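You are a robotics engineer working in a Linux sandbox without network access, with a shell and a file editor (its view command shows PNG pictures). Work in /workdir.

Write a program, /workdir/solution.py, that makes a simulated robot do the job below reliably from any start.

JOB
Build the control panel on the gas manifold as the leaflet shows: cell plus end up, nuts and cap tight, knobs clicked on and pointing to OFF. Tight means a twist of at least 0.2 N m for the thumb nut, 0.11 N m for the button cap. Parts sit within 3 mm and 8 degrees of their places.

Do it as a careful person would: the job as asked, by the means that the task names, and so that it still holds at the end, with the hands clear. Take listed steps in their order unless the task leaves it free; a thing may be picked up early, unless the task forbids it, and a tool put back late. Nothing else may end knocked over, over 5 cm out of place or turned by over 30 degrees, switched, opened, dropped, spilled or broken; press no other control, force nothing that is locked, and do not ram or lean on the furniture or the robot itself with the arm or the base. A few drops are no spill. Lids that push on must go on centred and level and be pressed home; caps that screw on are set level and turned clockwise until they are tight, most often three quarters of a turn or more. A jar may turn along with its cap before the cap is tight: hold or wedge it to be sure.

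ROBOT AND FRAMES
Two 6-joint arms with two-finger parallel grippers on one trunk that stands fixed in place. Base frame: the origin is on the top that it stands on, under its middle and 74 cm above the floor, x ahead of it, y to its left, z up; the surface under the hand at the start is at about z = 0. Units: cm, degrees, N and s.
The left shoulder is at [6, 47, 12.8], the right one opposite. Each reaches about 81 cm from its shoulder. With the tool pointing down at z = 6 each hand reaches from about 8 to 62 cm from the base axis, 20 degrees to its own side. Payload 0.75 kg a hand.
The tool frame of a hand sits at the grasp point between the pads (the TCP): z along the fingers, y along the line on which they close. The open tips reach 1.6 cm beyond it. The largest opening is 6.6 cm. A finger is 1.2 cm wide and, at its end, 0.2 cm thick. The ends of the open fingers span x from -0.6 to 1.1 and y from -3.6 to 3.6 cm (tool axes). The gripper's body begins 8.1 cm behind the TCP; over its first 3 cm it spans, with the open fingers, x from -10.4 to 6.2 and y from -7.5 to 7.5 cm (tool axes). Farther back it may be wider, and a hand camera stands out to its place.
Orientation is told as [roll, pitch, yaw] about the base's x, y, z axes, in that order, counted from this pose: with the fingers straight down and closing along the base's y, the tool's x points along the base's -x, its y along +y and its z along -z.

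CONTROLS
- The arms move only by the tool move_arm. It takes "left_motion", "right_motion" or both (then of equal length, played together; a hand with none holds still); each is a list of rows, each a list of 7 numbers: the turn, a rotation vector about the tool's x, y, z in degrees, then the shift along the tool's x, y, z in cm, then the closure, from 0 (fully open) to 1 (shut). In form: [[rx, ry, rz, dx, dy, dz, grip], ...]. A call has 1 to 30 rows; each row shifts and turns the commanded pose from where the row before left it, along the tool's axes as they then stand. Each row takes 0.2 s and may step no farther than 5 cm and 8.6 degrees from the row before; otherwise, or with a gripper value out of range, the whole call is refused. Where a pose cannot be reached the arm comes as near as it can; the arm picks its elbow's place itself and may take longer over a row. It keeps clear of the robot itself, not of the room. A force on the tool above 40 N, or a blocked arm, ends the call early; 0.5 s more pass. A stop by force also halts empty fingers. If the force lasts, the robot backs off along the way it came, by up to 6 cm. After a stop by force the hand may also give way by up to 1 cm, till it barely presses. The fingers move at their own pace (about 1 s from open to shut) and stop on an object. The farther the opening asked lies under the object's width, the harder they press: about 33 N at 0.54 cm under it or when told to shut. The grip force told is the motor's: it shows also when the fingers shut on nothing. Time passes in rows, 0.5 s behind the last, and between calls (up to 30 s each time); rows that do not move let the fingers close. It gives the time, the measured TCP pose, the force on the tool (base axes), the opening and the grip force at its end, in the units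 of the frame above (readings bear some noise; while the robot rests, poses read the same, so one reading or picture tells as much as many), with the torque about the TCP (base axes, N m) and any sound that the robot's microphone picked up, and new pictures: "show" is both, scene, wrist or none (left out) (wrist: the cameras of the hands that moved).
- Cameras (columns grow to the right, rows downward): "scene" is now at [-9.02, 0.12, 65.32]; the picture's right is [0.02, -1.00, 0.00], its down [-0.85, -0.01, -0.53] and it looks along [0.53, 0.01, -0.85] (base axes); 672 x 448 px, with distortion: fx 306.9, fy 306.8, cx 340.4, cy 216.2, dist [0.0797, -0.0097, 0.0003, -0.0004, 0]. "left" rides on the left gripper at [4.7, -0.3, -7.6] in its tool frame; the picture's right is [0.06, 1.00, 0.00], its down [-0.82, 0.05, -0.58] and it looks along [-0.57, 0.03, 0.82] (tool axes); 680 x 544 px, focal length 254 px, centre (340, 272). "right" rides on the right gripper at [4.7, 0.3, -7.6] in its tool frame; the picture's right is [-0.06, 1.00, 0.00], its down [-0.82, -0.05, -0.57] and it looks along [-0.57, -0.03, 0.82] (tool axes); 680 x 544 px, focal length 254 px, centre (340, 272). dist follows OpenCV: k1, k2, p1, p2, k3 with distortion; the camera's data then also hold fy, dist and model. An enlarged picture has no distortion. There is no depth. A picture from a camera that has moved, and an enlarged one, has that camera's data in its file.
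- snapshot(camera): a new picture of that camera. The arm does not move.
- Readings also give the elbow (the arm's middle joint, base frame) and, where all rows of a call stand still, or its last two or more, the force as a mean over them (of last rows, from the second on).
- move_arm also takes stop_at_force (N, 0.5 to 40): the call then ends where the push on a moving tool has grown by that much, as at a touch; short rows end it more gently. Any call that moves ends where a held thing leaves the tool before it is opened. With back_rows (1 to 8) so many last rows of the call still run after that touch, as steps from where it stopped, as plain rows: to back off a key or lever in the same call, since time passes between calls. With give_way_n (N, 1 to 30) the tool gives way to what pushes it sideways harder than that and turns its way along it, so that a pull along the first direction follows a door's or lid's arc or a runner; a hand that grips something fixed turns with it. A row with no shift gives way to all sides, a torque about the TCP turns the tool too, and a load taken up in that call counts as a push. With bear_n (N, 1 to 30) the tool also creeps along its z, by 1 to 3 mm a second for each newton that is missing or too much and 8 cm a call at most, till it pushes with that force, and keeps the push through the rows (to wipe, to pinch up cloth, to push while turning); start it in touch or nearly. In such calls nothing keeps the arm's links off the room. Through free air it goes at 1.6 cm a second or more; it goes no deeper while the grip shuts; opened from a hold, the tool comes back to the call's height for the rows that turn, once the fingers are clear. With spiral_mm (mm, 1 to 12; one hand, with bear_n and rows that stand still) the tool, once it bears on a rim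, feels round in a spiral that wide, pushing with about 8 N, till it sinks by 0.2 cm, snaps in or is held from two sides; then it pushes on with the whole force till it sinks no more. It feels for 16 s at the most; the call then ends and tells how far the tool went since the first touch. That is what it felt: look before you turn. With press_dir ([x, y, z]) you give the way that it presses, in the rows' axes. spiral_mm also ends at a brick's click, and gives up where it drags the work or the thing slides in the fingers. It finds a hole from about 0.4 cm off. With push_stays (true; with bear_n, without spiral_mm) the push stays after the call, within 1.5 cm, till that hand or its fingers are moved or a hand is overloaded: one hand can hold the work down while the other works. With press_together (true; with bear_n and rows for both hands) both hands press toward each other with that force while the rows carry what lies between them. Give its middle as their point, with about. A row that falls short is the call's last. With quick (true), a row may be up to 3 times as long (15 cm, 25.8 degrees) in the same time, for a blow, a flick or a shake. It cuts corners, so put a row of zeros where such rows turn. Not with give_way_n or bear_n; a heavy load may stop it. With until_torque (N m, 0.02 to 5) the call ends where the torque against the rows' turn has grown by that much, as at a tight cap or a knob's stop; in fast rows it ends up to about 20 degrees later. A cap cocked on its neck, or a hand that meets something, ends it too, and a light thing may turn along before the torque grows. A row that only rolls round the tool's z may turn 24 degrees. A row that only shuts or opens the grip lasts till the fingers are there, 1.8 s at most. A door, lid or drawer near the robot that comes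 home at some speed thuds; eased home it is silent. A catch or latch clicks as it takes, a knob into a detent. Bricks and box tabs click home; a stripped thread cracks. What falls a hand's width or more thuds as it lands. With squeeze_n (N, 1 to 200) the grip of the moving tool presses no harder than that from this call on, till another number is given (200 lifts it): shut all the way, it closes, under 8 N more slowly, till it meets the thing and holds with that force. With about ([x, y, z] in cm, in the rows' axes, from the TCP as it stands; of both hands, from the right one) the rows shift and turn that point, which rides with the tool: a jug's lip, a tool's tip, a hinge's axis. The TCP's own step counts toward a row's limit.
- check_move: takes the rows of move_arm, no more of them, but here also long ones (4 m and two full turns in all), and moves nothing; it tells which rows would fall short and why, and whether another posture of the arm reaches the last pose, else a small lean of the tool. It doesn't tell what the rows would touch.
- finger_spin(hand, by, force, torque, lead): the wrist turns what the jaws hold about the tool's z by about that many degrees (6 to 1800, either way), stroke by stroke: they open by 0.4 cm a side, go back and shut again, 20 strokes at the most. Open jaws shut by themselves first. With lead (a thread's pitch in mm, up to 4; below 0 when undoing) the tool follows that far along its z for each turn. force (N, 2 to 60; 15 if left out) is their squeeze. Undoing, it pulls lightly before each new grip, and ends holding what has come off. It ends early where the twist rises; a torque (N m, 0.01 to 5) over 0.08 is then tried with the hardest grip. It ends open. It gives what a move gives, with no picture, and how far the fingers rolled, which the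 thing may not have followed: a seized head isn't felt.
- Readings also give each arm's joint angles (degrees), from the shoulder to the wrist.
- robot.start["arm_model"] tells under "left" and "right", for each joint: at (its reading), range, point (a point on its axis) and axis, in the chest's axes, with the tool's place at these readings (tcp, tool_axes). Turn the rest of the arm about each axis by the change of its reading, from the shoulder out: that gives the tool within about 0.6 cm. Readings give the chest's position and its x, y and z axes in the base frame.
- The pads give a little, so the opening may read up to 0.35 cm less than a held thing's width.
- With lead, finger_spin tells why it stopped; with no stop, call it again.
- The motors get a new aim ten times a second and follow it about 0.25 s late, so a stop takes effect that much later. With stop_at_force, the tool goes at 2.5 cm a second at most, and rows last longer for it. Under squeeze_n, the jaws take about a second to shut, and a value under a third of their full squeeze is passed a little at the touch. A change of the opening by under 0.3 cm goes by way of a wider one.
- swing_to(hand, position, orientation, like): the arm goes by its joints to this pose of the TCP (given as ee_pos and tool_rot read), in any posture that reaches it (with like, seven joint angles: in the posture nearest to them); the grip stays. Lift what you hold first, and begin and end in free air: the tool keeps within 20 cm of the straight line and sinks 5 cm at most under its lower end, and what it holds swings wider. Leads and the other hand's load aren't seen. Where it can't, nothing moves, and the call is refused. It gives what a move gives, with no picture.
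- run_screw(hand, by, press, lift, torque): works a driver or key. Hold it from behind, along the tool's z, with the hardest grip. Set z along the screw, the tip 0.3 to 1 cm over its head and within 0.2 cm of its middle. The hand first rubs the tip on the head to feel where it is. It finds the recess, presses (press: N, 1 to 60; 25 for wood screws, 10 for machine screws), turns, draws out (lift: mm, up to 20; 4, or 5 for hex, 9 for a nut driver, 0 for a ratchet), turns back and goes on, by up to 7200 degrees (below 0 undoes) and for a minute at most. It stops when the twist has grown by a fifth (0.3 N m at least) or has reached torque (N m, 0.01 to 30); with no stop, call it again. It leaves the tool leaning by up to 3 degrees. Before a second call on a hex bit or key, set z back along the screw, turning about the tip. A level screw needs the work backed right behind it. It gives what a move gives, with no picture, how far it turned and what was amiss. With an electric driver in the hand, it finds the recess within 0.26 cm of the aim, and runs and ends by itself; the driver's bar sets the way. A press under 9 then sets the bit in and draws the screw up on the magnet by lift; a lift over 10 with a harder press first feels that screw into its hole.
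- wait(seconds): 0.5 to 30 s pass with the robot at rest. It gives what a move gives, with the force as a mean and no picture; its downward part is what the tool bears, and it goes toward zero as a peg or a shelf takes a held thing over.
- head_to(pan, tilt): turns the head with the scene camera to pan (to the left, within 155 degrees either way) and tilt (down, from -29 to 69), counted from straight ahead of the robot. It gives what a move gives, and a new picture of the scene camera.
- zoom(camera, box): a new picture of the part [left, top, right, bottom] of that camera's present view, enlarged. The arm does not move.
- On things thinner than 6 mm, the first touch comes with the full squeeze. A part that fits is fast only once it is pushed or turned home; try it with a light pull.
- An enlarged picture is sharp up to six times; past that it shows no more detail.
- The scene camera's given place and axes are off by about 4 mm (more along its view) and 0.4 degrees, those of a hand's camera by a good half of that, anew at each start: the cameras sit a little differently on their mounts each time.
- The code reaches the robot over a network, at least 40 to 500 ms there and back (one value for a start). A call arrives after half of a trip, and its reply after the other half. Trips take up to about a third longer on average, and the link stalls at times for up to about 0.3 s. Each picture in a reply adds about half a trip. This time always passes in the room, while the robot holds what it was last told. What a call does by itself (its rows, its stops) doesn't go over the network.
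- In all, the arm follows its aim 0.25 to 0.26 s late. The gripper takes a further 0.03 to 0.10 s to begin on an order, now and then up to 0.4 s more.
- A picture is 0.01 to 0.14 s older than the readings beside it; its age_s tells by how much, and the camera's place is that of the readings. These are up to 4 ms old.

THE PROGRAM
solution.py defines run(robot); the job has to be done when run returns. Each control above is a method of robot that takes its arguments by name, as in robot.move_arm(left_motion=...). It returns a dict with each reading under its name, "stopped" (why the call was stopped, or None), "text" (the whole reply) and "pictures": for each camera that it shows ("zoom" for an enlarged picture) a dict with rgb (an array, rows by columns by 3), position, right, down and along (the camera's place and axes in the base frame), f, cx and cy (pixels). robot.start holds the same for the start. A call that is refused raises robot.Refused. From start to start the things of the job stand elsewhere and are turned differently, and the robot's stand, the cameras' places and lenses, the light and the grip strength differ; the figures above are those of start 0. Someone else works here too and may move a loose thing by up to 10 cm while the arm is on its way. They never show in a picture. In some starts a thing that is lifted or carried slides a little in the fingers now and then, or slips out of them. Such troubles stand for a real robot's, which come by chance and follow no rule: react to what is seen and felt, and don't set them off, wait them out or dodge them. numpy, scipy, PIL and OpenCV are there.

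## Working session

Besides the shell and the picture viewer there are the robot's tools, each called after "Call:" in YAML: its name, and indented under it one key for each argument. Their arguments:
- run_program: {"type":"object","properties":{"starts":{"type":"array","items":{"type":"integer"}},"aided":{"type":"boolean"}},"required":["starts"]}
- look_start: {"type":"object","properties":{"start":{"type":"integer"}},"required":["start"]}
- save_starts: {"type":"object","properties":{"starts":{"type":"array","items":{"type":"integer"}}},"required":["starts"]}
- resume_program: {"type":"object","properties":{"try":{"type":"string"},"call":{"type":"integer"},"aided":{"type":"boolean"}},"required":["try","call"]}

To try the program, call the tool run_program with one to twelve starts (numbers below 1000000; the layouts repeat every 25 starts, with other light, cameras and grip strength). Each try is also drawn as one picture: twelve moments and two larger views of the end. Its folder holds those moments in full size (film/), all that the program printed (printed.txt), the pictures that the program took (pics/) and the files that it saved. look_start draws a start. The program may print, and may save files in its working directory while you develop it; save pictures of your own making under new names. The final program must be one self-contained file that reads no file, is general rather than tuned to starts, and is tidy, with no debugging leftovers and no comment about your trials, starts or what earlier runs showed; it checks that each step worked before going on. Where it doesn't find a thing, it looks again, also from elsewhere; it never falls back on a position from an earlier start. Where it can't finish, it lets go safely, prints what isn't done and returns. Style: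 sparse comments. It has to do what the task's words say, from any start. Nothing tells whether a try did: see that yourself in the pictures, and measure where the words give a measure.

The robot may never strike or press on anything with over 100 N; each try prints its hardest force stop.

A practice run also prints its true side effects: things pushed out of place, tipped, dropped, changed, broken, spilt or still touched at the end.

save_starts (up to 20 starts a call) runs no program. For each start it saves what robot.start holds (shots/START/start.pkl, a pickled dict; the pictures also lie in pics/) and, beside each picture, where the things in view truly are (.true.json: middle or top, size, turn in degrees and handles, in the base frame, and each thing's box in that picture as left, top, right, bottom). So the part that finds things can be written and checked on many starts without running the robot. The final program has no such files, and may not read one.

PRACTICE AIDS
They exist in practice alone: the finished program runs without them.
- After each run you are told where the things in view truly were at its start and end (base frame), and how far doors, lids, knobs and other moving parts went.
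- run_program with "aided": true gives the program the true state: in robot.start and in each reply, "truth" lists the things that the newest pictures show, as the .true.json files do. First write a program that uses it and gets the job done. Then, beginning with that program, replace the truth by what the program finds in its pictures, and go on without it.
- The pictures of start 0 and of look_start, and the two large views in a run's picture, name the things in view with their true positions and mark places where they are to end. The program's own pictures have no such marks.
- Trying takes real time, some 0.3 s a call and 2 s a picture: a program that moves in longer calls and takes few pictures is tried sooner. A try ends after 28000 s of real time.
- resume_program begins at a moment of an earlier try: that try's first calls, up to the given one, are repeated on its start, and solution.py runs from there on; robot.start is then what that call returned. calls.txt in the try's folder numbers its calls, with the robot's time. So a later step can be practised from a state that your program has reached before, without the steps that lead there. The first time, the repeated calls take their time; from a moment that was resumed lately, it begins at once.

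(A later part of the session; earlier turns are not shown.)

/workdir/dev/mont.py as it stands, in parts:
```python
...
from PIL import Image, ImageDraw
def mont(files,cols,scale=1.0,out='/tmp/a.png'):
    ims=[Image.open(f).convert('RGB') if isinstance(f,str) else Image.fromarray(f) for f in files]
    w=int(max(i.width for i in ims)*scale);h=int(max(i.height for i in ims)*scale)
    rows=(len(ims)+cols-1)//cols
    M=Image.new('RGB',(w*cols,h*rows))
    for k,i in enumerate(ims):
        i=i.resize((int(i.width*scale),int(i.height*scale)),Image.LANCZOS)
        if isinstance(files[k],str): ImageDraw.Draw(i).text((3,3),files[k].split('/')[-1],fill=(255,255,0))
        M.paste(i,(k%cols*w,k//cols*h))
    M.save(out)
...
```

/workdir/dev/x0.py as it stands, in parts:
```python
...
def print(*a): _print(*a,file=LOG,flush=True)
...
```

Call:
run_program:
  starts: [20,21,22,23,24,303,304,311,313,317,318,319]

```text
start 20: the program ran to its end; ended at 1501 s after 1124 calls; force stops 0; side effects: none; picture: runs/038_start20/film.png
truly, at the start (base frame, cm): panel fascia middle [32.8, -0.3, 0.9], turned -89.0 degrees; gas valve middle [25.9, -5.4, 2.6], turned 89.0 degrees; dial ring middle [37.4, 32.3, 0.6], turned -44.0 degrees; gas valve middle [10.9, -28.2, 2.6], turned -10.0 degrees; dial ring middle [24.8, 23.0, 0.6], turned 28.0 degrees; gas valve middle [52.8, -24.3, 2.6], turned 101.0 degrees; dial ring middle [15.7, 6.2, 0.6], turned -8.0 degrees; gas valve middle [17.3, -27.2, 2.6], turned 138.0 degrees; dial ring middle [24.6, 11.9, 0.6], turned 165.0 degrees; igniter cell middle [12.5, -18.5, 2.5], turned 98.0 degrees; valve knob middle [62.3, 34.2, 1.3], turned 99.0 degrees; valve knob middle [23.8, 32.4, 1.3], turned -89.0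 degrees; valve knob middle [43.3, 39.8, 1.3], turned -150.0 degrees; valve knob middle [48.0, 32.7, 1.3], turned -140.0 degrees; thumb nut middle [44.0, -44.3, 0.9], turned -79.0 degrees; thumb nut middle [24.1, -15.7, 0.9], turned 120.0 degrees
truly, at the end (base frame, cm): panel fascia middle [40.3, -0.1, 4.5], turned -90.0 degrees; gas valve middle [41.0, 6.8, 4.7], turned -90.0 degrees; dial ring middle [40.3, -6.9, 6.0], turned 76.0 degrees; dial ring middle [40.3, -0.2, 6.0], turned 62.0 degrees; dial ring middle [40.3, 6.8, 6.0], turned 28.0 degrees; dial ring middle [40.3, 13.7, 6.0], turned 164.0 degrees; valve knob middle [40.3, -6.8, 7.3], turned -90.0 degrees; valve knob middle [40.3, 13.6, 7.3], turned -90.0 degrees; valve knob middle [40.3, 6.8, 7.3], turned -90.0 degrees; valve knob middle [40.3, -0.1, 7.3], turned -89.0 degrees; thumb nut middle [40.2, 18.5, 6.3], turned 93.0 degrees; thumb nut middle [40.2, -18.9, 6.3], turned -153.0 degrees; button cap middle [40.2, -13.5, 7.0], turned 155.0 degrees
Setback: the cell does not go in.
The panel is built.

start 21: the program ran to its end; ended at 1807 s after 1193 calls; force stops 0; side effects: none; picture: runs/038_start21/film.png
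truly, at the start (base frame, cm): panel fascia middle [22.3, 2.8, 0.9], turned -92.0 degrees; gas valve middle [14.5, -1.4, 2.6], turned -61.0 degrees; dial ring middle [43.1, 27.5, 0.6], turned 31.0 degrees; gas valve middle [37.8, -21.4, 2.6], turned 1.0 degrees; dial ring middle [19.8, 50.5, 0.6], turned 30.0 degrees; gas valve middle [8.1, -2.8, 2.6], turned 164.0 degrees; dial ring middle [17.5, 29.2, 0.6], turned -150.0 degrees; gas valve middle [45.0, 1.8, 2.6], turned 153.0 degrees; dial ring middle [45.2, 18.2, 0.6], turned 85.0 degrees; igniter cell middle [50.4, -28.5, 2.5], turned 98.0 degrees; valve knob middle [37.5, 35.1, 1.3], turned 119.0 degrees; valve knob middle [31.7, 42.8, 1.3], turned 56.0 degrees; valve knob middle [29.6, 6.2, 1.3], turned -96.0 degrees; valve knob middle [43.2, 8.5, 1.3], turned 52.0 degrees; thumb nut middle [57.1, -21.5, 0.9], turned -176.0 degrees; thumb nut middle [32.2, -41.9, 0.9], turned 9.0 degrees
truly, at the end (base frame, cm): panel fascia middle [35.2, 4.7, 4.5], turned -90.0 degrees; gas valve middle [36.0, -1.9, 4.7], turned -89.0 degrees; dial ring middle [35.2, -1.9, 6.0], turned -28.0 degrees; gas valve middle [36.0, 4.9, 4.7], turned -90.0 degrees; dial ring middle [35.2, 18.5, 6.0], turned -30.0 degrees; gas valve middle [35.9, 18.5, 4.7], turned -90.0 degrees; dial ring middle [35.3, 4.9, 6.0], turned -149.0 degrees; gas valve middle [36.0, 11.7, 4.7], turned -90.0 degrees; dial ring middle [35.2, 11.8, 6.0], turned 85.0 degrees; igniter cell middle [35.2, -8.4, 4.7], turned 134.0 degrees; valve knob middle [35.2, 18.5, 7.3], turned -90.0 degrees; valve knob middle [35.3, 4.9, 7.3], turned -89.0 degrees; valve knob middle [35.3, -1.9, 7.3], turned -90.0 degrees; valve knob middle [35.3, 11.7, 7.3], turned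 -90.0 degrees; thumb nut middle [35.2, 23.5, 6.3], turned -50.0 degrees; thumb nut middle [35.2, -13.9, 6.3], turned 116.0 degrees
Setback: the manifold does not look as it should.
Setback: the button cap has missed its thread.
The panel is built.

start 22: the program ran to its end; ended at 1400 s after 1001 calls; force stops 0; side effects: none; picture: runs/038_start22/film.png
truly, at the start (base frame, cm): panel fascia middle [20.6, 5.6, 0.9], turned -93.0 degrees; gas valve middle [49.4, -5.4, 2.6], turned -29.0 degrees; dial ring middle [37.2, 47.9, 0.6], turned 150.0 degrees; gas valve middle [33.1, -20.3, 2.6], turned -1.0 degrees; dial ring middle [10.2, 30.9, 0.6], turned -39.0 degrees; gas valve middle [32.4, -48.3, 2.6], turned -120.0 degrees; dial ring middle [59.9, 41.9, 0.6], turned 76.0 degrees; gas valve middle [20.9, -33.8, 1.2], turned -175.0 degrees; dial ring middle [50.8, 5.9, 0.6], turned 5.0 degrees; igniter cell middle [50.1, -0.6, 2.5], turned 164.0 degrees; valve knob middle [56.8, 29.4, 1.3], turned 51.0 degrees; valve knob middle [47.2, 23.9, 1.3], turned -119.0 degrees; valve knob middle [44.0, 31.6, 1.3], turned 96.0 degrees; valve knob middle [30.6, 16.2, 1.3], turned -87.0 degrees; thumb nut middle [49.9, -15.5, 0.9], turned 89.0 degrees; thumb nut middle [13.8, -34.9, 0.9], turned 31.0 degrees
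truly, at the end (base frame, cm): panel fascia middle [40.3, -0.1, 4.5], turned -90.0 degrees; dial ring middle [40.3, 6.8, 6.0], turned 93.0 degrees; gas valve middle [41.0, 6.8, 4.7], turned -90.0 degrees; dial ring middle [40.4, 13.6, 6.0], turned -6.0 degrees; dial ring middle [40.3, -6.9, 6.0], turned 78.0 degrees; dial ring middle [40.3, 0.0, 6.0], turned 36.0 degrees; valve knob middle [40.3, -6.9, 7.3], turned -88.0 degrees; valve knob middle [40.3, 6.8, 7.3], turned -91.0 degrees; valve knob middle [40.2, -0.1, 7.3], turned -89.0 degrees; valve knob middle [40.3, 13.5, 7.3], turned -90.0 degrees; thumb nut middle [40.2, -18.9, 6.3], turned 177.0 degrees; thumb nut middle [40.2, 18.5, 6.3], turned -113.0 degrees; button cap middle [40.2, -13.5, 7.0], turned -141.0 degrees
The panel is built.

start 23: the program ran to its end; ended at 1728 s after 1109 calls; force stops 0; side effects: none; picture: runs/038_start23/film.png
truly, at the start (base frame, cm): panel fascia middle [16.7, -6.0, 0.9], turned -85.0 degrees; gas valve middle [43.3, -33.2, 1.2], turned -72.0 degrees; dial ring middle [27.2, 3.8, 0.6], turned 55.0 degrees; gas valve middle [51.0, -16.0, 2.6], turned 98.0 degrees; dial ring middle [13.1, 19.4, 0.6], turned 18.0 degrees; gas valve middle [28.0, -41.1, 2.6], turned 131.0 degrees; dial ring middle [33.4, 47.6, 0.6], turned -158.0 degrees; gas valve middle [30.0, -47.8, 2.6], turned -130.0 degrees; dial ring middle [40.6, 36.4, 0.6], turned 154.0 degrees; igniter cell middle [46.8, -10.2, 2.5], turned -166.0 degrees; valve knob middle [47.7, 16.4, 1.3], turned -34.0 degrees; valve knob middle [55.9, 38.0, 1.3], turned 104.0 degrees; valve knob middle [28.1, 16.1, 1.3], turned -58.0 degrees; valve knob middle [46.3, 43.8, 1.3], turned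 -56.0 degrees; thumb nut middle [20.6, -40.0, 0.9], turned 23.0 degrees; thumb nut middle [53.7, -35.3, 0.9], turned 169.0 degrees
truly, at the end (base frame, cm): panel fascia middle [40.3, -0.3, 4.5], turned -90.0 degrees; dial ring middle [40.3, -6.9, 6.0], turned 26.0 degrees; dial ring middle [40.3, 13.5, 6.0], turned 60.0 degrees; dial ring middle [40.3, -0.1, 6.0], turned 135.0 degrees; dial ring middle [40.2, 6.6, 6.0], turned 123.0 degrees; valve knob middle [40.3, -0.1, 7.3], turned -89.0 degrees; valve knob middle [40.3, -6.9, 7.3], turned -91.0 degrees; valve knob middle [40.2, 6.7, 7.3], turned -89.0 degrees; valve knob middle [40.3, 13.5, 7.3], turned -90.0 degrees; thumb nut middle [40.2, -18.9, 6.3], turned 169.0 degrees; thumb nut middle [40.2, 18.5, 6.3], turned -32.0 degrees; button cap middle [40.2, -13.5, 7.0], turned 179.0 degrees
Setback: right hand out of reach, approached as far as the arm can.
Setback: stopped in row 18 (left hand): the held thing left the tool; the commanded pose is now the measured one.
The panel is built.

start 24: the program ran to its end; ended at 1381 s after 958 calls; force stops 0; side effects: none; picture: runs/038_start24/film.png
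truly, at the start (base frame, cm): panel fascia middle [29.1, -1.0, 0.9], turned -86.0 degrees; gas valve middle [14.0, -26.1, 2.6], turned -176.0 degrees; dial ring middle [59.2, 24.0, 0.6], turned 83.0 degrees; gas valve middle [55.7, -33.5, 2.6], turned 60.0 degrees; dial ring middle [7.3, 23.6, 0.6], turned 165.0 degrees; gas valve middle [12.1, -3.7, 2.6], turned 74.0 degrees; dial ring middle [49.4, 9.4, 0.6], turned -31.0 degrees; gas valve middle [16.4, -19.8, 2.6], turned 149.0 degrees; dial ring middle [54.2, 40.4, 0.6], turned 143.0 degrees; igniter cell middle [33.1, -40.6, 2.5], turned -143.0 degrees; valve knob middle [49.5, 25.0, 1.3], turned 31.0 degrees; valve knob middle [59.6, 32.2, 1.3], turned 13.0 degrees; valve knob middle [38.2, 37.0, 1.3], turned -139.0 degrees; valve knob middle [50.2, -8.7, 1.3], turned 148.0 degrees; thumb nut middle [15.1, 6.4, 0.9], turned 51.0 degrees; thumb nut middle [44.3, -27.6, 0.9], turned 89.0 degrees
truly, at the end (base frame, cm): panel fascia middle [40.1, -0.1, 4.5], turned -90.0 degrees; dial ring middle [40.2, -6.8, 6.0], turned 83.0 degrees; dial ring middle [40.2, 6.7, 6.0], turned -164.0 degrees; dial ring middle [40.1, 13.6, 6.0], turned -60.0 degrees; dial ring middle [40.3, 0.0, 6.0], turned 82.0 degrees; valve knob middle [40.2, -0.1, 7.3], turned -88.0 degrees; valve knob middle [40.2, 6.8, 7.3], turned -89.0 degrees; valve knob middle [40.1, 13.6, 7.3], turned -90.0 degrees; valve knob middle [40.2, -6.8, 7.3], turned -92.0 degrees; thumb nut middle [40.2, 18.5, 6.3], turned 168.0 degrees; thumb nut middle [40.2, -18.9, 6.3], turned -152.0 degrees; button cap middle [40.2, -13.5, 7.0], turned 49.0 degrees
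The panel is built.

start 303: the program ran to its end; ended at 1960 s after 1200 calls; force stops 0; side effects: none; picture: runs/038_start303/film.png
truly, at the start (base frame, cm): panel fascia middle [16.7, -7.2, 0.9], turned -89.0 degrees; gas valve middle [7.1, -26.0, 2.6], turned 1.0 degrees; dial ring middle [40.0, 39.4, 0.6], turned 93.0 degrees; gas valve middle [49.6, -44.8, 2.6], turned -11.0 degrees; dial ring middle [26.4, 34.1, 0.6], turned 13.0 degrees; gas valve middle [34.1, -11.8, 2.6], turned 156.0 degrees; dial ring middle [45.5, 17.6, 0.6], turned -80.0 degrees; gas valve middle [29.7, -47.8, 2.6], turned 113.0 degrees; dial ring middle [12.5, 27.4, 0.6], turned 58.0 degrees; igniter cell middle [38.4, -9.0, 2.5], turned -6.0 degrees; valve knob middle [11.9, 19.8, 1.3], turned -45.0 degrees; valve knob middle [17.1, 37.4, 1.3], turned 161.0 degrees; valve knob middle [39.3, 31.0, 1.3], turned -169.0 degrees; valve knob middle [54.3, 26.5, 1.3], turned -3.0 degrees; thumb nut middle [38.6, -4.0, 0.9], turned 12.0 degrees; thumb nut middle [39.6, -16.0, 0.9], turned -115.0 degrees
truly, at the end (base frame, cm): panel fascia middle [30.3, -5.3, 4.5], turned -90.0 degrees; dial ring middle [30.2, 8.5, 6.0], turned 34.0 degrees; dial ring middle [30.3, 1.7, 6.0], turned -16.0 degrees; dial ring middle [30.2, -11.9, 6.0], turned -50.0 degrees; dial ring middle [30.2, -5.1, 6.0], turned 58.0 degrees; valve knob middle [30.3, -5.1, 7.3], turned -89.0 degrees; valve knob middle [30.2, 8.5, 7.3], turned -90.0 degrees; valve knob middle [30.2, -11.8, 7.3], turned -88.0 degrees; valve knob middle [30.3, 1.7, 7.3], turned -89.0 degrees; thumb nut middle [30.2, 13.5, 6.3], turned 157.0 degrees; thumb nut middle [30.2, -23.9, 6.3], turned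 -31.0 degrees; button cap middle [30.2, -18.5, 7.0], turned 67.0 degrees; valves carton middle [60.2, -49.2, 6.0], turned -91.0 degrees
Setback: stopped in row 8 (right hand): the held thing left the tool; the commanded pose is now the measured one.
Setback: the valve is not where it was.
Setback: no valve is in sight.
Setback: stopped in row 11 (left hand): the held thing left the tool; the commanded pose is now the measured one.
The panel is built.

start 304: the program ran to its end; ended at 1419 s after 1031 calls; force stops 0; side effects: none; picture: runs/038_start304/film.png
truly, at the start (base frame, cm): panel fascia middle [18.3, 2.9, 0.9], turned -73.0 degrees; gas valve middle [45.7, -37.0, 2.6], turned 91.0 degrees; dial ring middle [11.0, 29.0, 0.6], turned 61.0 degrees; gas valve middle [18.6, -31.8, 2.6], turned -140.0 degrees; dial ring middle [22.7, 44.6, 0.6], turned 9.0 degrees; gas valve middle [51.8, -35.8, 2.6], turned -1.0 degrees; dial ring middle [44.1, 25.8, 0.6], turned -89.0 degrees; gas valve middle [30.2, -41.8, 2.6], turned 170.0 degrees; dial ring middle [41.2, 47.3, 0.6], turned 171.0 degrees; igniter cell middle [55.6, -43.2, 2.5], turned 88.0 degrees; valve knob middle [47.1, 17.9, 1.3], turned -38.0 degrees; valve knob middle [31.4, 25.7, 1.3], turned -72.0 degrees; valve knob middle [53.2, 43.0, 1.3], turned 115.0 degrees; valve knob middle [48.5, 11.1, 1.3], turned -2.0 degrees; thumb nut middle [48.8, -15.2, 0.9], turned 153.0 degrees; thumb nut middle [48.8, -4.1, 0.9], turned 177.0 degrees
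truly, at the end (base frame, cm): panel fascia middle [40.3, -0.3, 4.5], turned -90.0 degrees; dial ring middle [40.3, 6.7, 6.0], turned 90.0 degrees; dial ring middle [40.3, 13.4, 6.0], turned 9.0 degrees; dial ring middle [40.3, -0.1, 6.0], turned -91.0 degrees; dial ring middle [40.3, -7.0, 6.0], turned -100.0 degrees; valve knob middle [40.3, -0.1, 7.3], turned -89.0 degrees; valve knob middle [40.2, 6.7, 7.3], turned -88.0 degrees; valve knob middle [40.2, -6.9, 7.3], turned -88.0 degrees; valve knob middle [40.2, 13.5, 7.3], turned -89.0 degrees; thumb nut middle [40.2, 18.5, 6.3], turned -59.0 degrees; thumb nut middle [40.2, -18.9, 6.3], turned 143.0 degrees; button cap middle [40.2, -13.5, 7.0], turned -86.0 degrees
The panel is built.

start 311: the program ran to its end; ended at 1297 s after 961 calls; force stops 0; side effects: none; picture: runs/038_start311/film.png
truly, at the start (base frame, cm): panel fascia middle [22.6, 5.5, 0.9], turned -86.0 degrees; gas valve middle [11.6, -2.2, 2.6], turned -135.0 degrees; dial ring middle [36.4, 30.9, 0.6], turned 168.0 degrees; gas valve middle [9.4, -10.6, 2.6], turned -15.0 degrees; dial ring middle [31.3, 38.8, 0.6], turned 25.0 degrees; gas valve middle [45.2, -36.7, 2.6], turned -151.0 degrees; dial ring middle [44.8, 36.9, 0.6], turned -154.0 degrees; gas valve middle [43.0, -11.2, 2.6], turned 106.0 degrees; dial ring middle [10.5, 32.5, 0.6], turned 59.0 degrees; igniter cell middle [7.3, -29.1, 2.5], turned -86.0 degrees; valve knob middle [18.0, 34.1, 1.3], turned 162.0 degrees; valve knob middle [57.7, 37.6, 1.3], turned 6.0 degrees; valve knob middle [43.2, 19.7, 1.3], turned 114.0 degrees; valve knob middle [25.8, 46.2, 1.3], turned -11.0 degrees; thumb nut middle [40.4, -18.0, 0.9], turned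 47.0 degrees; thumb nut middle [33.0, -39.3, 0.9], turned -96.0 degrees
truly, at the end (base frame, cm): panel fascia middle [35.2, 4.9, 4.5], turned -90.0 degrees; dial ring middle [35.2, 11.8, 6.0], turned -162.0 degrees; dial ring middle [35.1, 5.0, 6.0], turned -2.0 degrees; dial ring middle [35.2, -1.8, 6.0], turned 176.0 degrees; gas valve middle [35.9, 4.9, 4.7], turned -90.0 degrees; dial ring middle [35.2, 18.5, 6.0], turned 88.0 degrees; valve knob middle [35.3, 18.5, 7.3], turned -91.0 degrees; valve knob middle [35.3, -1.8, 7.3], turned -89.0 degrees; valve knob middle [35.3, 11.7, 7.3], turned -90.0 degrees; valve knob middle [35.2, 4.9, 7.3], turned -88.0 degrees; thumb nut middle [35.2, -13.9, 6.3], turned -135.0 degrees; thumb nut middle [35.2, 23.5, 6.3], turned 81.0 degrees; button cap middle [35.2, -8.5, 7.0], turned -81.0 degrees; valves carton middle [65.2, -39.2, 6.0], turned -91.0 degrees
The panel is built.

start 313: the program ran to its end; ended at 1318 s after 925 calls; force stops 0; side effects: none; picture: runs/038_start313/film.png
truly, at the start (base frame, cm): panel fascia middle [27.1, -4.5, 0.9], turned -90.0 degrees; gas valve middle [55.4, -48.0, 2.6], turned -127.0 degrees; dial ring middle [15.5, 13.9, 0.6], turned -100.0 degrees; gas valve middle [44.8, -39.2, 2.6], turned -112.0 degrees; dial ring middle [26.6, 32.2, 0.6], turned 158.0 degrees; gas valve middle [34.3, -3.2, 2.6], turned 140.0 degrees; dial ring middle [48.8, 12.0, 0.6], turned 161.0 degrees; gas valve middle [20.1, -25.9, 2.6], turned 141.0 degrees; dial ring middle [53.4, 34.2, 0.6], turned 157.0 degrees; igniter cell middle [49.8, -23.7, 2.5], turned 61.0 degrees; valve knob middle [43.2, 27.1, 1.3], turned 3.0 degrees; valve knob middle [32.9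, 23.7, 1.3], turned 96.0 degrees; valve knob middle [53.9, 20.2, 1.3], turned -106.0 degrees; valve knob middle [52.9, 43.2, 1.3], turned -75.0 degrees; thumb nut middle [48.5, -15.9, 0.9], turned -156.0 degrees; thumb nut middle [59.4, -33.5, 0.9], turned -158.0 degrees
truly, at the end (base frame, cm): panel fascia middle [40.3, -5.1, 4.5], turned -90.0 degrees; dial ring middle [40.2, -11.7, 6.0], turned -121.0 degrees; dial ring middle [40.3, 1.7, 6.0], turned 129.0 degrees; gas valve middle [41.0, 8.6, 4.7], turned -90.0 degrees; dial ring middle [40.2, 8.6, 6.0], turned 104.0 degrees; dial ring middle [40.3, -5.1, 6.0], turned -147.0 degrees; igniter cell middle [40.2, -18.5, 4.7], turned 59.0 degrees; valve knob middle [40.3, 1.7, 7.3], turned -89.0 degrees; valve knob middle [40.3, -11.8, 7.3], turned -91.0 degrees; valve knob middle [40.3, 8.6, 7.3], turned -89.0 degrees; valve knob middle [40.3, -5.1, 7.3], turned -88.0 degrees; thumb nut middle [40.2, -23.9, 6.3], turned -83.0 degrees; thumb nut middle [40.2, 13.5, 6.3], turned -45.0 degrees; button cap middle [40.2, -18.5, 7.0], turned 165.0 degrees
Setback: the dial ring is not where it was.
The panel is built.

start 317: the program ran to its end; ended at 1409 s after 987 calls; force stops 0; side effects: none; picture: runs/038_start317/film.png
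truly, at the start (base frame, cm): panel fascia middle [14.1, 4.4, 0.9], turned -101.0 degrees; gas valve middle [49.0, -46.0, 2.6], turned -111.0 degrees; dial ring middle [41.3, 38.0, 0.6], turned -142.0 degrees; gas valve middle [49.4, -33.6, 2.6], turned -121.0 degrees; dial ring middle [23.0, 30.7, 0.6], turned -112.0 degrees; gas valve middle [29.9, -41.1, 2.6], turned -174.0 degrees; dial ring middle [34.0, 4.2, 0.6], turned 9.0 degrees; gas valve middle [53.8, -9.0, 2.6], turned 177.0 degrees; dial ring middle [51.6, 7.4, 0.6], turned 101.0 degrees; igniter cell middle [31.5, -6.2, 2.5], turned 172.0 degrees; valve knob middle [32.5, 12.3, 1.3], turned -69.0 degrees; valve knob middle [25.1, 44.2, 1.3], turned 95.0 degrees; valve knob middle [26.1, 3.5, 1.3], turned 78.0 degrees; valve knob middle [53.8, 30.1, 1.3], turned -154.0 degrees; thumb nut middle [52.2, -2.3, 0.9], turned -164.0 degrees; thumb nut middle [47.8, -11.7, 0.9], turned 14.0 degrees
truly, at the end (base frame, cm): panel fascia middle [40.2, -0.1, 4.5], turned -90.0 degrees; dial ring middle [40.2, -0.1, 6.0], turned -145.0 degrees; gas valve middle [40.9, -0.1, 4.7], turned -91.0 degrees; dial ring middle [40.1, 13.5, 6.0], turned -145.0 degrees; dial ring middle [40.2, 6.7, 6.0], turned 133.0 degrees; gas valve middle [40.9, 6.7, 4.7], turned -90.0 degrees; dial ring middle [40.2, -6.9, 6.0], turned 102.0 degrees; igniter cell middle [40.1, -13.4, 4.7], turned 158.0 degrees; valve knob middle [40.2, 13.5, 7.3], turned -90.0 degrees; valve knob middle [40.2, 0.0, 7.3], turned -89.0 degrees; valve knob middle [40.3, -6.8, 7.3], turned -90.0 degrees; valve knob middle [40.2, 6.7, 7.3], turned -90.0 degrees; thumb nut middle [40.2, 18.5, 6.3], turned -74.0 degrees; thumb nut middle [40.2,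 -18.9, 6.3], turned 131.0 degrees; button cap middle [40.2, -13.5, 7.0], turned 178.0 degrees
Setback: stopped in row 16 (left hand): the held thing left the tool; the commanded pose is now the measured one.
The panel is built.

start 318: the program ran to its end; ended at 1473 s after 1059 calls; force stops 0; side effects: none; picture: runs/038_start318/film.png
truly, at the start (base frame, cm): panel fascia middle [14.2, 0.9, 0.9], turned -81.0 degrees; gas valve middle [31.2, -10.7, 2.6], turned -113.0 degrees; dial ring middle [53.7, 41.4, 0.6], turned -8.0 degrees; gas valve middle [20.3, -42.1, 2.6], turned 33.0 degrees; dial ring middle [28.0, 47.2, 0.6], turned -117.0 degrees; gas valve middle [32.5, -22.7, 2.6], turned -62.0 degrees; dial ring middle [31.9, -1.0, 0.6], turned -7.0 degrees; gas valve middle [57.0, -27.6, 2.6], turned -136.0 degrees; dial ring middle [46.5, 30.7, 0.6], turned -91.0 degrees; igniter cell middle [23.2, -12.9, 2.5], turned 0.0 degrees; valve knob middle [39.4, 31.4, 1.3], turned 140.0 degrees; valve knob middle [48.1, 13.3, 1.3], turned -139.0 degrees; valve knob middle [30.6, 13.3, 1.3], turned 57.0 degrees; valve knob middle [40.6, 44.7, 1.3], turned -69.0 degrees; thumb nut middle [48.7, -11.6, 0.9], turned -44.0 degrees; thumb nut middle [48.6, -2.8, 0.9], turned -13.0 degrees
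truly, at the end (base frame, cm): panel fascia middle [40.2, -0.2, 4.5], turned -90.0 degrees; gas valve middle [40.9, -0.1, 4.7], turned -89.0 degrees; dial ring middle [40.2, -0.1, 6.0], turned -66.0 degrees; dial ring middle [40.2, 13.4, 6.0], turned -149.0 degrees; gas valve middle [40.9, -6.9, 4.7], turned -91.0 degrees; dial ring middle [40.2, -6.8, 6.0], turned 29.0 degrees; dial ring middle [40.3, 6.8, 6.0], turned -120.0 degrees; valve knob middle [40.2, -6.8, 7.3], turned -90.0 degrees; valve knob middle [40.3, 13.5, 7.3], turned -90.0 degrees; valve knob middle [40.2, -0.1, 7.3], turned -88.0 degrees; valve knob middle [40.3, 6.8, 7.3], turned -90.0 degrees; thumb nut middle [40.2, -18.9, 6.3], turned -52.0 degrees; thumb nut middle [40.2, 18.5, 6.3], turned 110.0 degrees; button cap middle [40.2, -13.5, 7.0], turned -60.0 degrees
Setback: the dial ring is not where it was.
The panel is built.

start 319: the program ran to its end; ended at 1618 s after 965 calls; force stops 0; side effects: none; picture: runs/038_start319/film.png
truly, at the start (base frame, cm): panel fascia middle [13.6, -1.3, 0.9], turned 96.0 degrees; gas valve middle [41.9, -40.9, 2.6], turned -23.0 degrees; dial ring middle [47.8, 9.8, 0.6], turned 50.0 degrees; gas valve middle [30.8, -17.9, 2.6], turned 22.0 degrees; dial ring middle [14.7, 35.5, 0.6], turned -12.0 degrees; gas valve middle [26.0, -1.4, 2.6], turned -21.0 degrees; dial ring middle [23.4, 19.3, 0.6], turned 29.0 degrees; gas valve middle [47.9, -22.0, 2.6], turned -78.0 degrees; dial ring middle [32.0, 20.5, 0.6], turned 172.0 degrees; igniter cell middle [44.6, -28.5, 2.5], turned 130.0 degrees; valve knob middle [26.9, 10.6, 1.3], turned -40.0 degrees; valve knob middle [35.6, 36.7, 1.3], turned 163.0 degrees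; valve knob middle [46.9, 41.3, 1.3], turned 149.0 degrees; valve knob middle [49.4, 24.4, 1.3], turned -7.0 degrees; thumb nut middle [46.5, 2.9, 0.9], turned -11.0 degrees; thumb nut middle [53.5, -34.0, 0.9], turned 113.0 degrees
truly, at the end (base frame, cm): panel fascia middle [40.2, -0.2, 4.5], turned -90.0 degrees; dial ring middle [40.3, -6.9, 6.0], turned -51.0 degrees; gas valve middle [41.0, 6.8, 4.7], turned -90.0 degrees; dial ring middle [40.2, -0.1, 6.0], turned 107.0 degrees; gas valve middle [41.0, 13.5, 4.7], turned -90.0 degrees; dial ring middle [40.3, 6.9, 6.0], turned 28.0 degrees; gas valve middle [41.0, -6.9, 4.7], turned -88.0 degrees; dial ring middle [40.3, 13.5, 6.0], turned 171.0 degrees; valve knob middle [40.3, 6.8, 7.3], turned -88.0 degrees; valve knob middle [40.2, -0.1, 7.3], turned -89.0 degrees; valve knob middle [40.3, -6.9, 7.3], turned -90.0 degrees; valve knob middle [40.3, 13.5, 7.3], turned -88.0 degrees; thumb nut middle [40.2, -18.9, 6.3], turned -28.0 degrees; thumb nut middle [40.2, 18.5, 6.3], turned -113.0 degrees; button cap middle [40.2, -13.5, 7.0], turned -24.0 degrees
The panel is built.
```

View /workdir/runs/038_start21/film.png

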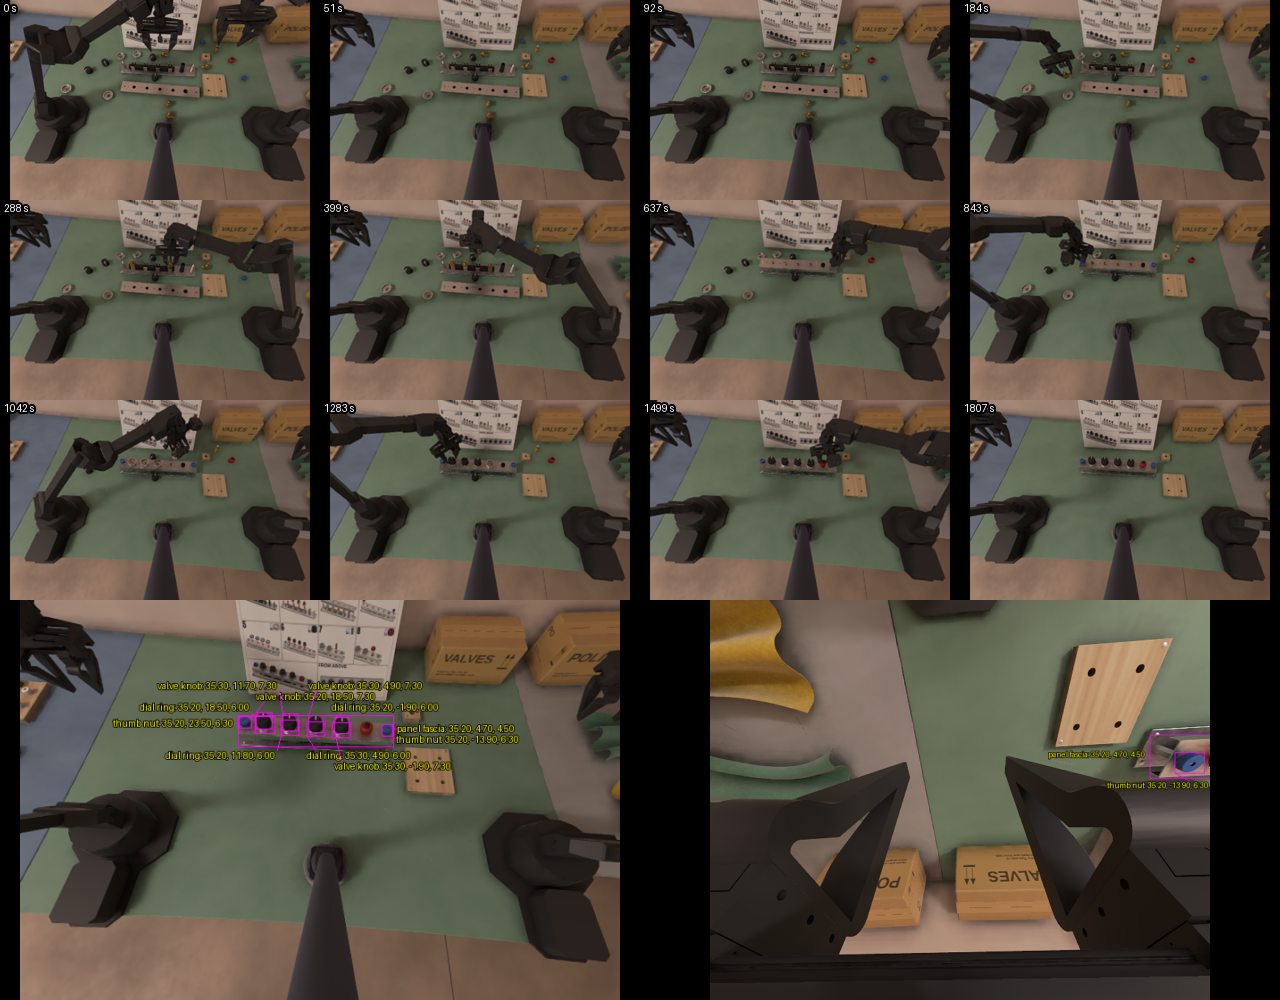

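```bash
cd /workdir/runs; ls 038_start21 038_start21/film; ls 038_start21/pics | tail -8; tail -30 038_start21/calls.txt | cut -c1-200; cp ../solution.py ../dev/solution_038.txt
```

```text
038_start21:
calls.txt
film
film.png
pics
printed.txt
solution.py

038_start21/film:
00_0s.png
01_51s.png
02_92s.png
03_184s.png
04_288s.png
05_399s.png
06_637s.png
07_843s.png
08_1042s.png
09_1283s.png
10_1499s.png
11_1807s.png
970_zoom.json
970_zoom.png
979_zoom.json
979_zoom.png
980_zoom.json
980_zoom.png
983_zoom.json
983_zoom.png
1164 1773.7 s move_arm
1165 1774.8 s move_arm
1166 1775.7 s move_arm
1167 1776.6 s move_arm
1168 1777.4 s move_arm
1169 1778.3 s move_arm
1170 1779.1 s move_arm
1171 1780.0 s move_arm
1172 1780.9 s move_arm
1173 1782.2 s move_arm
1174 1783.3 s move_arm
1175 1784.5 s move_arm
1176 1785.5 s move_arm
1177 1786.8 s move_arm
1178 1787.7 s move_arm
1179 1788.5 s move_arm
1180 1789.4 s move_arm
1181 1790.3 s move_arm
1182 1791.2 s move_arm
1183 1792.1 s move_arm
1184 1793.0 s move_arm
1185 1793.8 s move_arm
1186 1794.7 s move_arm
1187 1795.8 s move_arm
1188 1797.7 s move_arm
1189 1797.8 s zoom
1190 1799.6 s move_arm
1191 1801.7 s move_arm
1192 1802.6 s swing_to
1193 1807.3 s move_arm
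```

```bash
cd /workdir/runs; ls 038_start21/pics | wc -l; ls 038_start21/pics | sort -n | tail -5; ls 038_start20/pics | sort -n | tail -5; python3 - <<'E'
import glob,cv2,numpy as np
tiles=[]
for s in (20,21,22,23,24,303,304,311,313,317,318,319):
    f=sorted(glob.glob(f'038_start{s}/film/11_*.png'))[-1]
    im=cv2.imread(f)
    c=im[70:230,200:480]
    c=cv2.resize(c,None,fx=1.8,fy=1.8,interpolation=cv2.INTER_CUBIC)
    cv2.putText(c,str(s),(5,22),0,0.8,(0,255,255),2)
    tiles.append(c)
print(im.shape)
cv2.imwrite('/tmp/a.png',np.vstack([np.hstack(tiles[i:i+3]) for i in range(0,12,3)]))
E
```

```text
440
1172_zoom.png
1183_zoom.json
1183_zoom.png
1249_zoom.json
1249_zoom.png
1141_zoom.png
1151_zoom.json
1151_zoom.png
1179_zoom.json
1179_zoom.png
(400, 640, 3)
```

View /tmp/a.png

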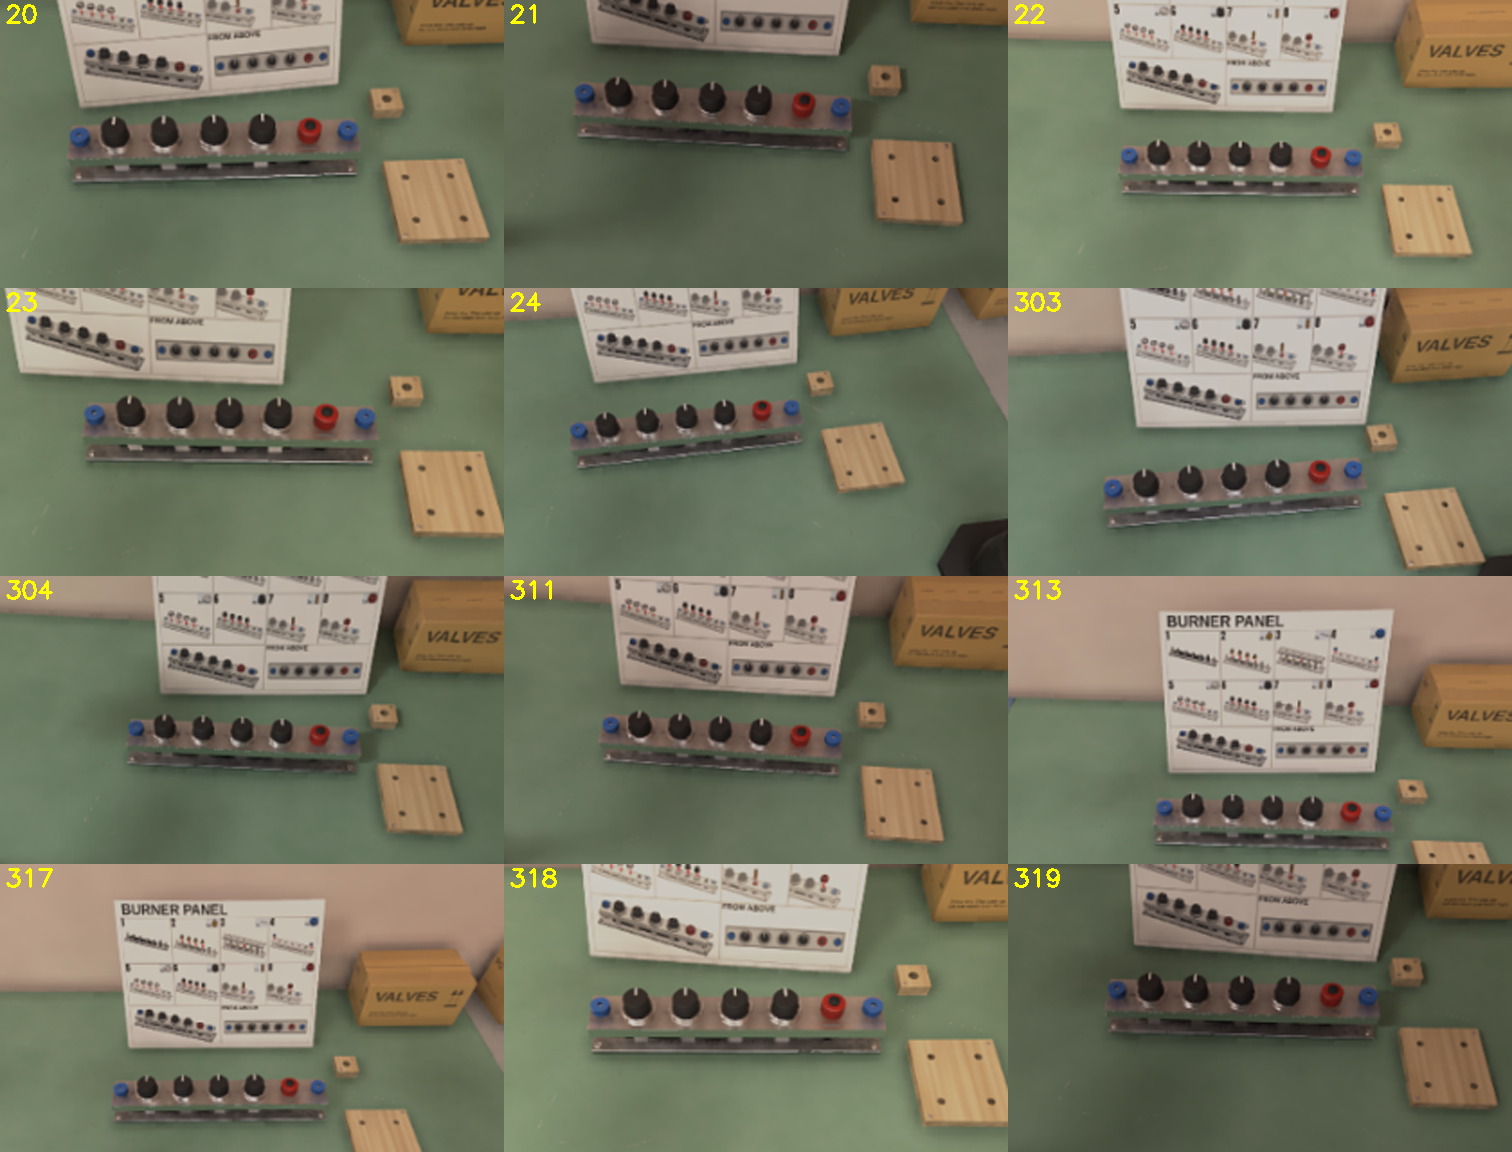

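```bash
cd /workdir/runs; ls 038_start20/pics/*.png | sed 's/.*\///' | sort -n | tail -42 | tr '\n' ' '; echo; ls 038_start21/pics/*.png | sed 's/.*\///' | sort -n | tail -45 | tr '\n' ' '; cat ../dev/mont.py; cd 038_start20/pics; python3 ../../../dev/mont.py 7 0.33 $(ls *.png | sort -n | tail -35)
```

```text
953_zoom.png 956_zoom.png 958_zoom.png 962_zoom.png 965_zoom.png 966_zoom.png 969_zoom.png 982_zoom.png 990_zoom.png 991_zoom.png 994_zoom.png 1007_zoom.png 1012_zoom.png 1013_zoom.png 1016_zoom.png 1028_zoom.png 1036_zoom.png 1049_zoom.png 1053_zoom.png 1054_zoom.png 1055_zoom.png 1056_zoom.png 1059_zoom.png 1061_zoom.png 1065_zoom.png 1068_zoom.png 1069_zoom.png 1072_zoom.png 1084_zoom.png 1092_zoom.png 1093_zoom.png 1096_zoom.png 1121_zoom.png 1124_zoom.png 1127_zoom.png 1129_zoom.png 1133_zoom.png 1137_zoom.png 1138_zoom.png 1141_zoom.png 1151_zoom.png 1179_zoom.png 
876_zoom.png 880_zoom.png 883_zoom.png 884_zoom.png 887_zoom.png 911_zoom.png 923_zoom.png 929_zoom.png 931_zoom.png 937_zoom.png 940_zoom.png 941_zoom.png 944_zoom.png 953_zoom.png 961_zoom.png 962_zoom.png 965_zoom.png 970_zoom.png 979_zoom.png 980_zoom.png 983_zoom.png 1003_zoom.png 1006_zoom.png 1008_zoom.png 1011_zoom.png 1013_zoom.png 1017_zoom.png 1021_zoom.png 1022_zoom.png 1025_zoom.png 1039_zoom.png 1134_zoom.png 1147_zoom.png 1151_zoom.png 1152_zoom.png 1153_zoom.png 1154_zoom.png 1158_zoom.png 1160_zoom.png 1165_zoom.png 1168_zoom.png 1169_zoom.png 1172_zoom.png 1183_zoom.png 1249_zoom.png import sys, numpy as np
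from PIL import Image, ImageDraw
def mont(files,cols,scale=1.0,out='/tmp/a.png'):
    ims=[Image.open(f).convert('RGB') if isinstance(f,str) else Image.fromarray(f) for f in files]
    w=int(max(i.width for i in ims)*scale);h=int(max(i.height for i in ims)*scale)
    rows=(len(ims)+cols-1)//cols
    M=Image.new('RGB',(w*cols,h*rows))
    for k,i in enumerate(ims):
        i=i.resize((int(i.width*scale),int(i.height*scale)),Image.LANCZOS)
        if isinstance(files[k],str): ImageDraw.Draw(i).text((3,3),files[k].split('/')[-1],fill=(255,255,0))
        M.paste(i,(k%cols*w,k//cols*h))
    M.save(out)
if __name__=='__main__':
    mont(sys.argv[3:],int(sys.argv[1]),float(sys.argv[2]))
```

View /tmp/a.png

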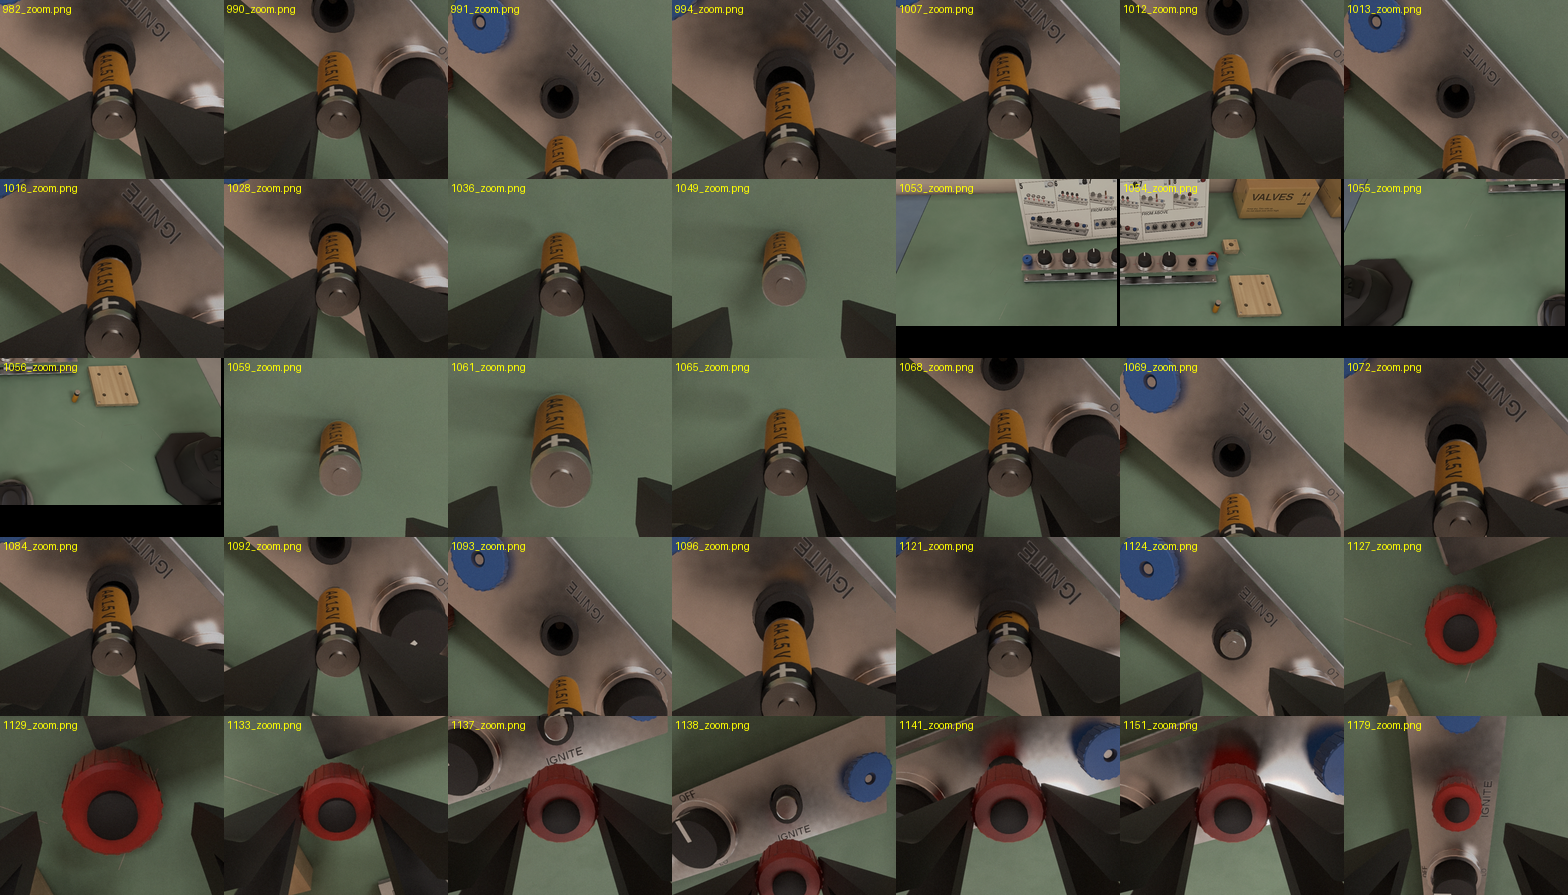

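```bash
cd /workdir/runs/038_start21/pics; python3 ../../../dev/mont.py 7 0.33 $(ls *.png | sort -n | tail -35)
```

```text
(no output)
```

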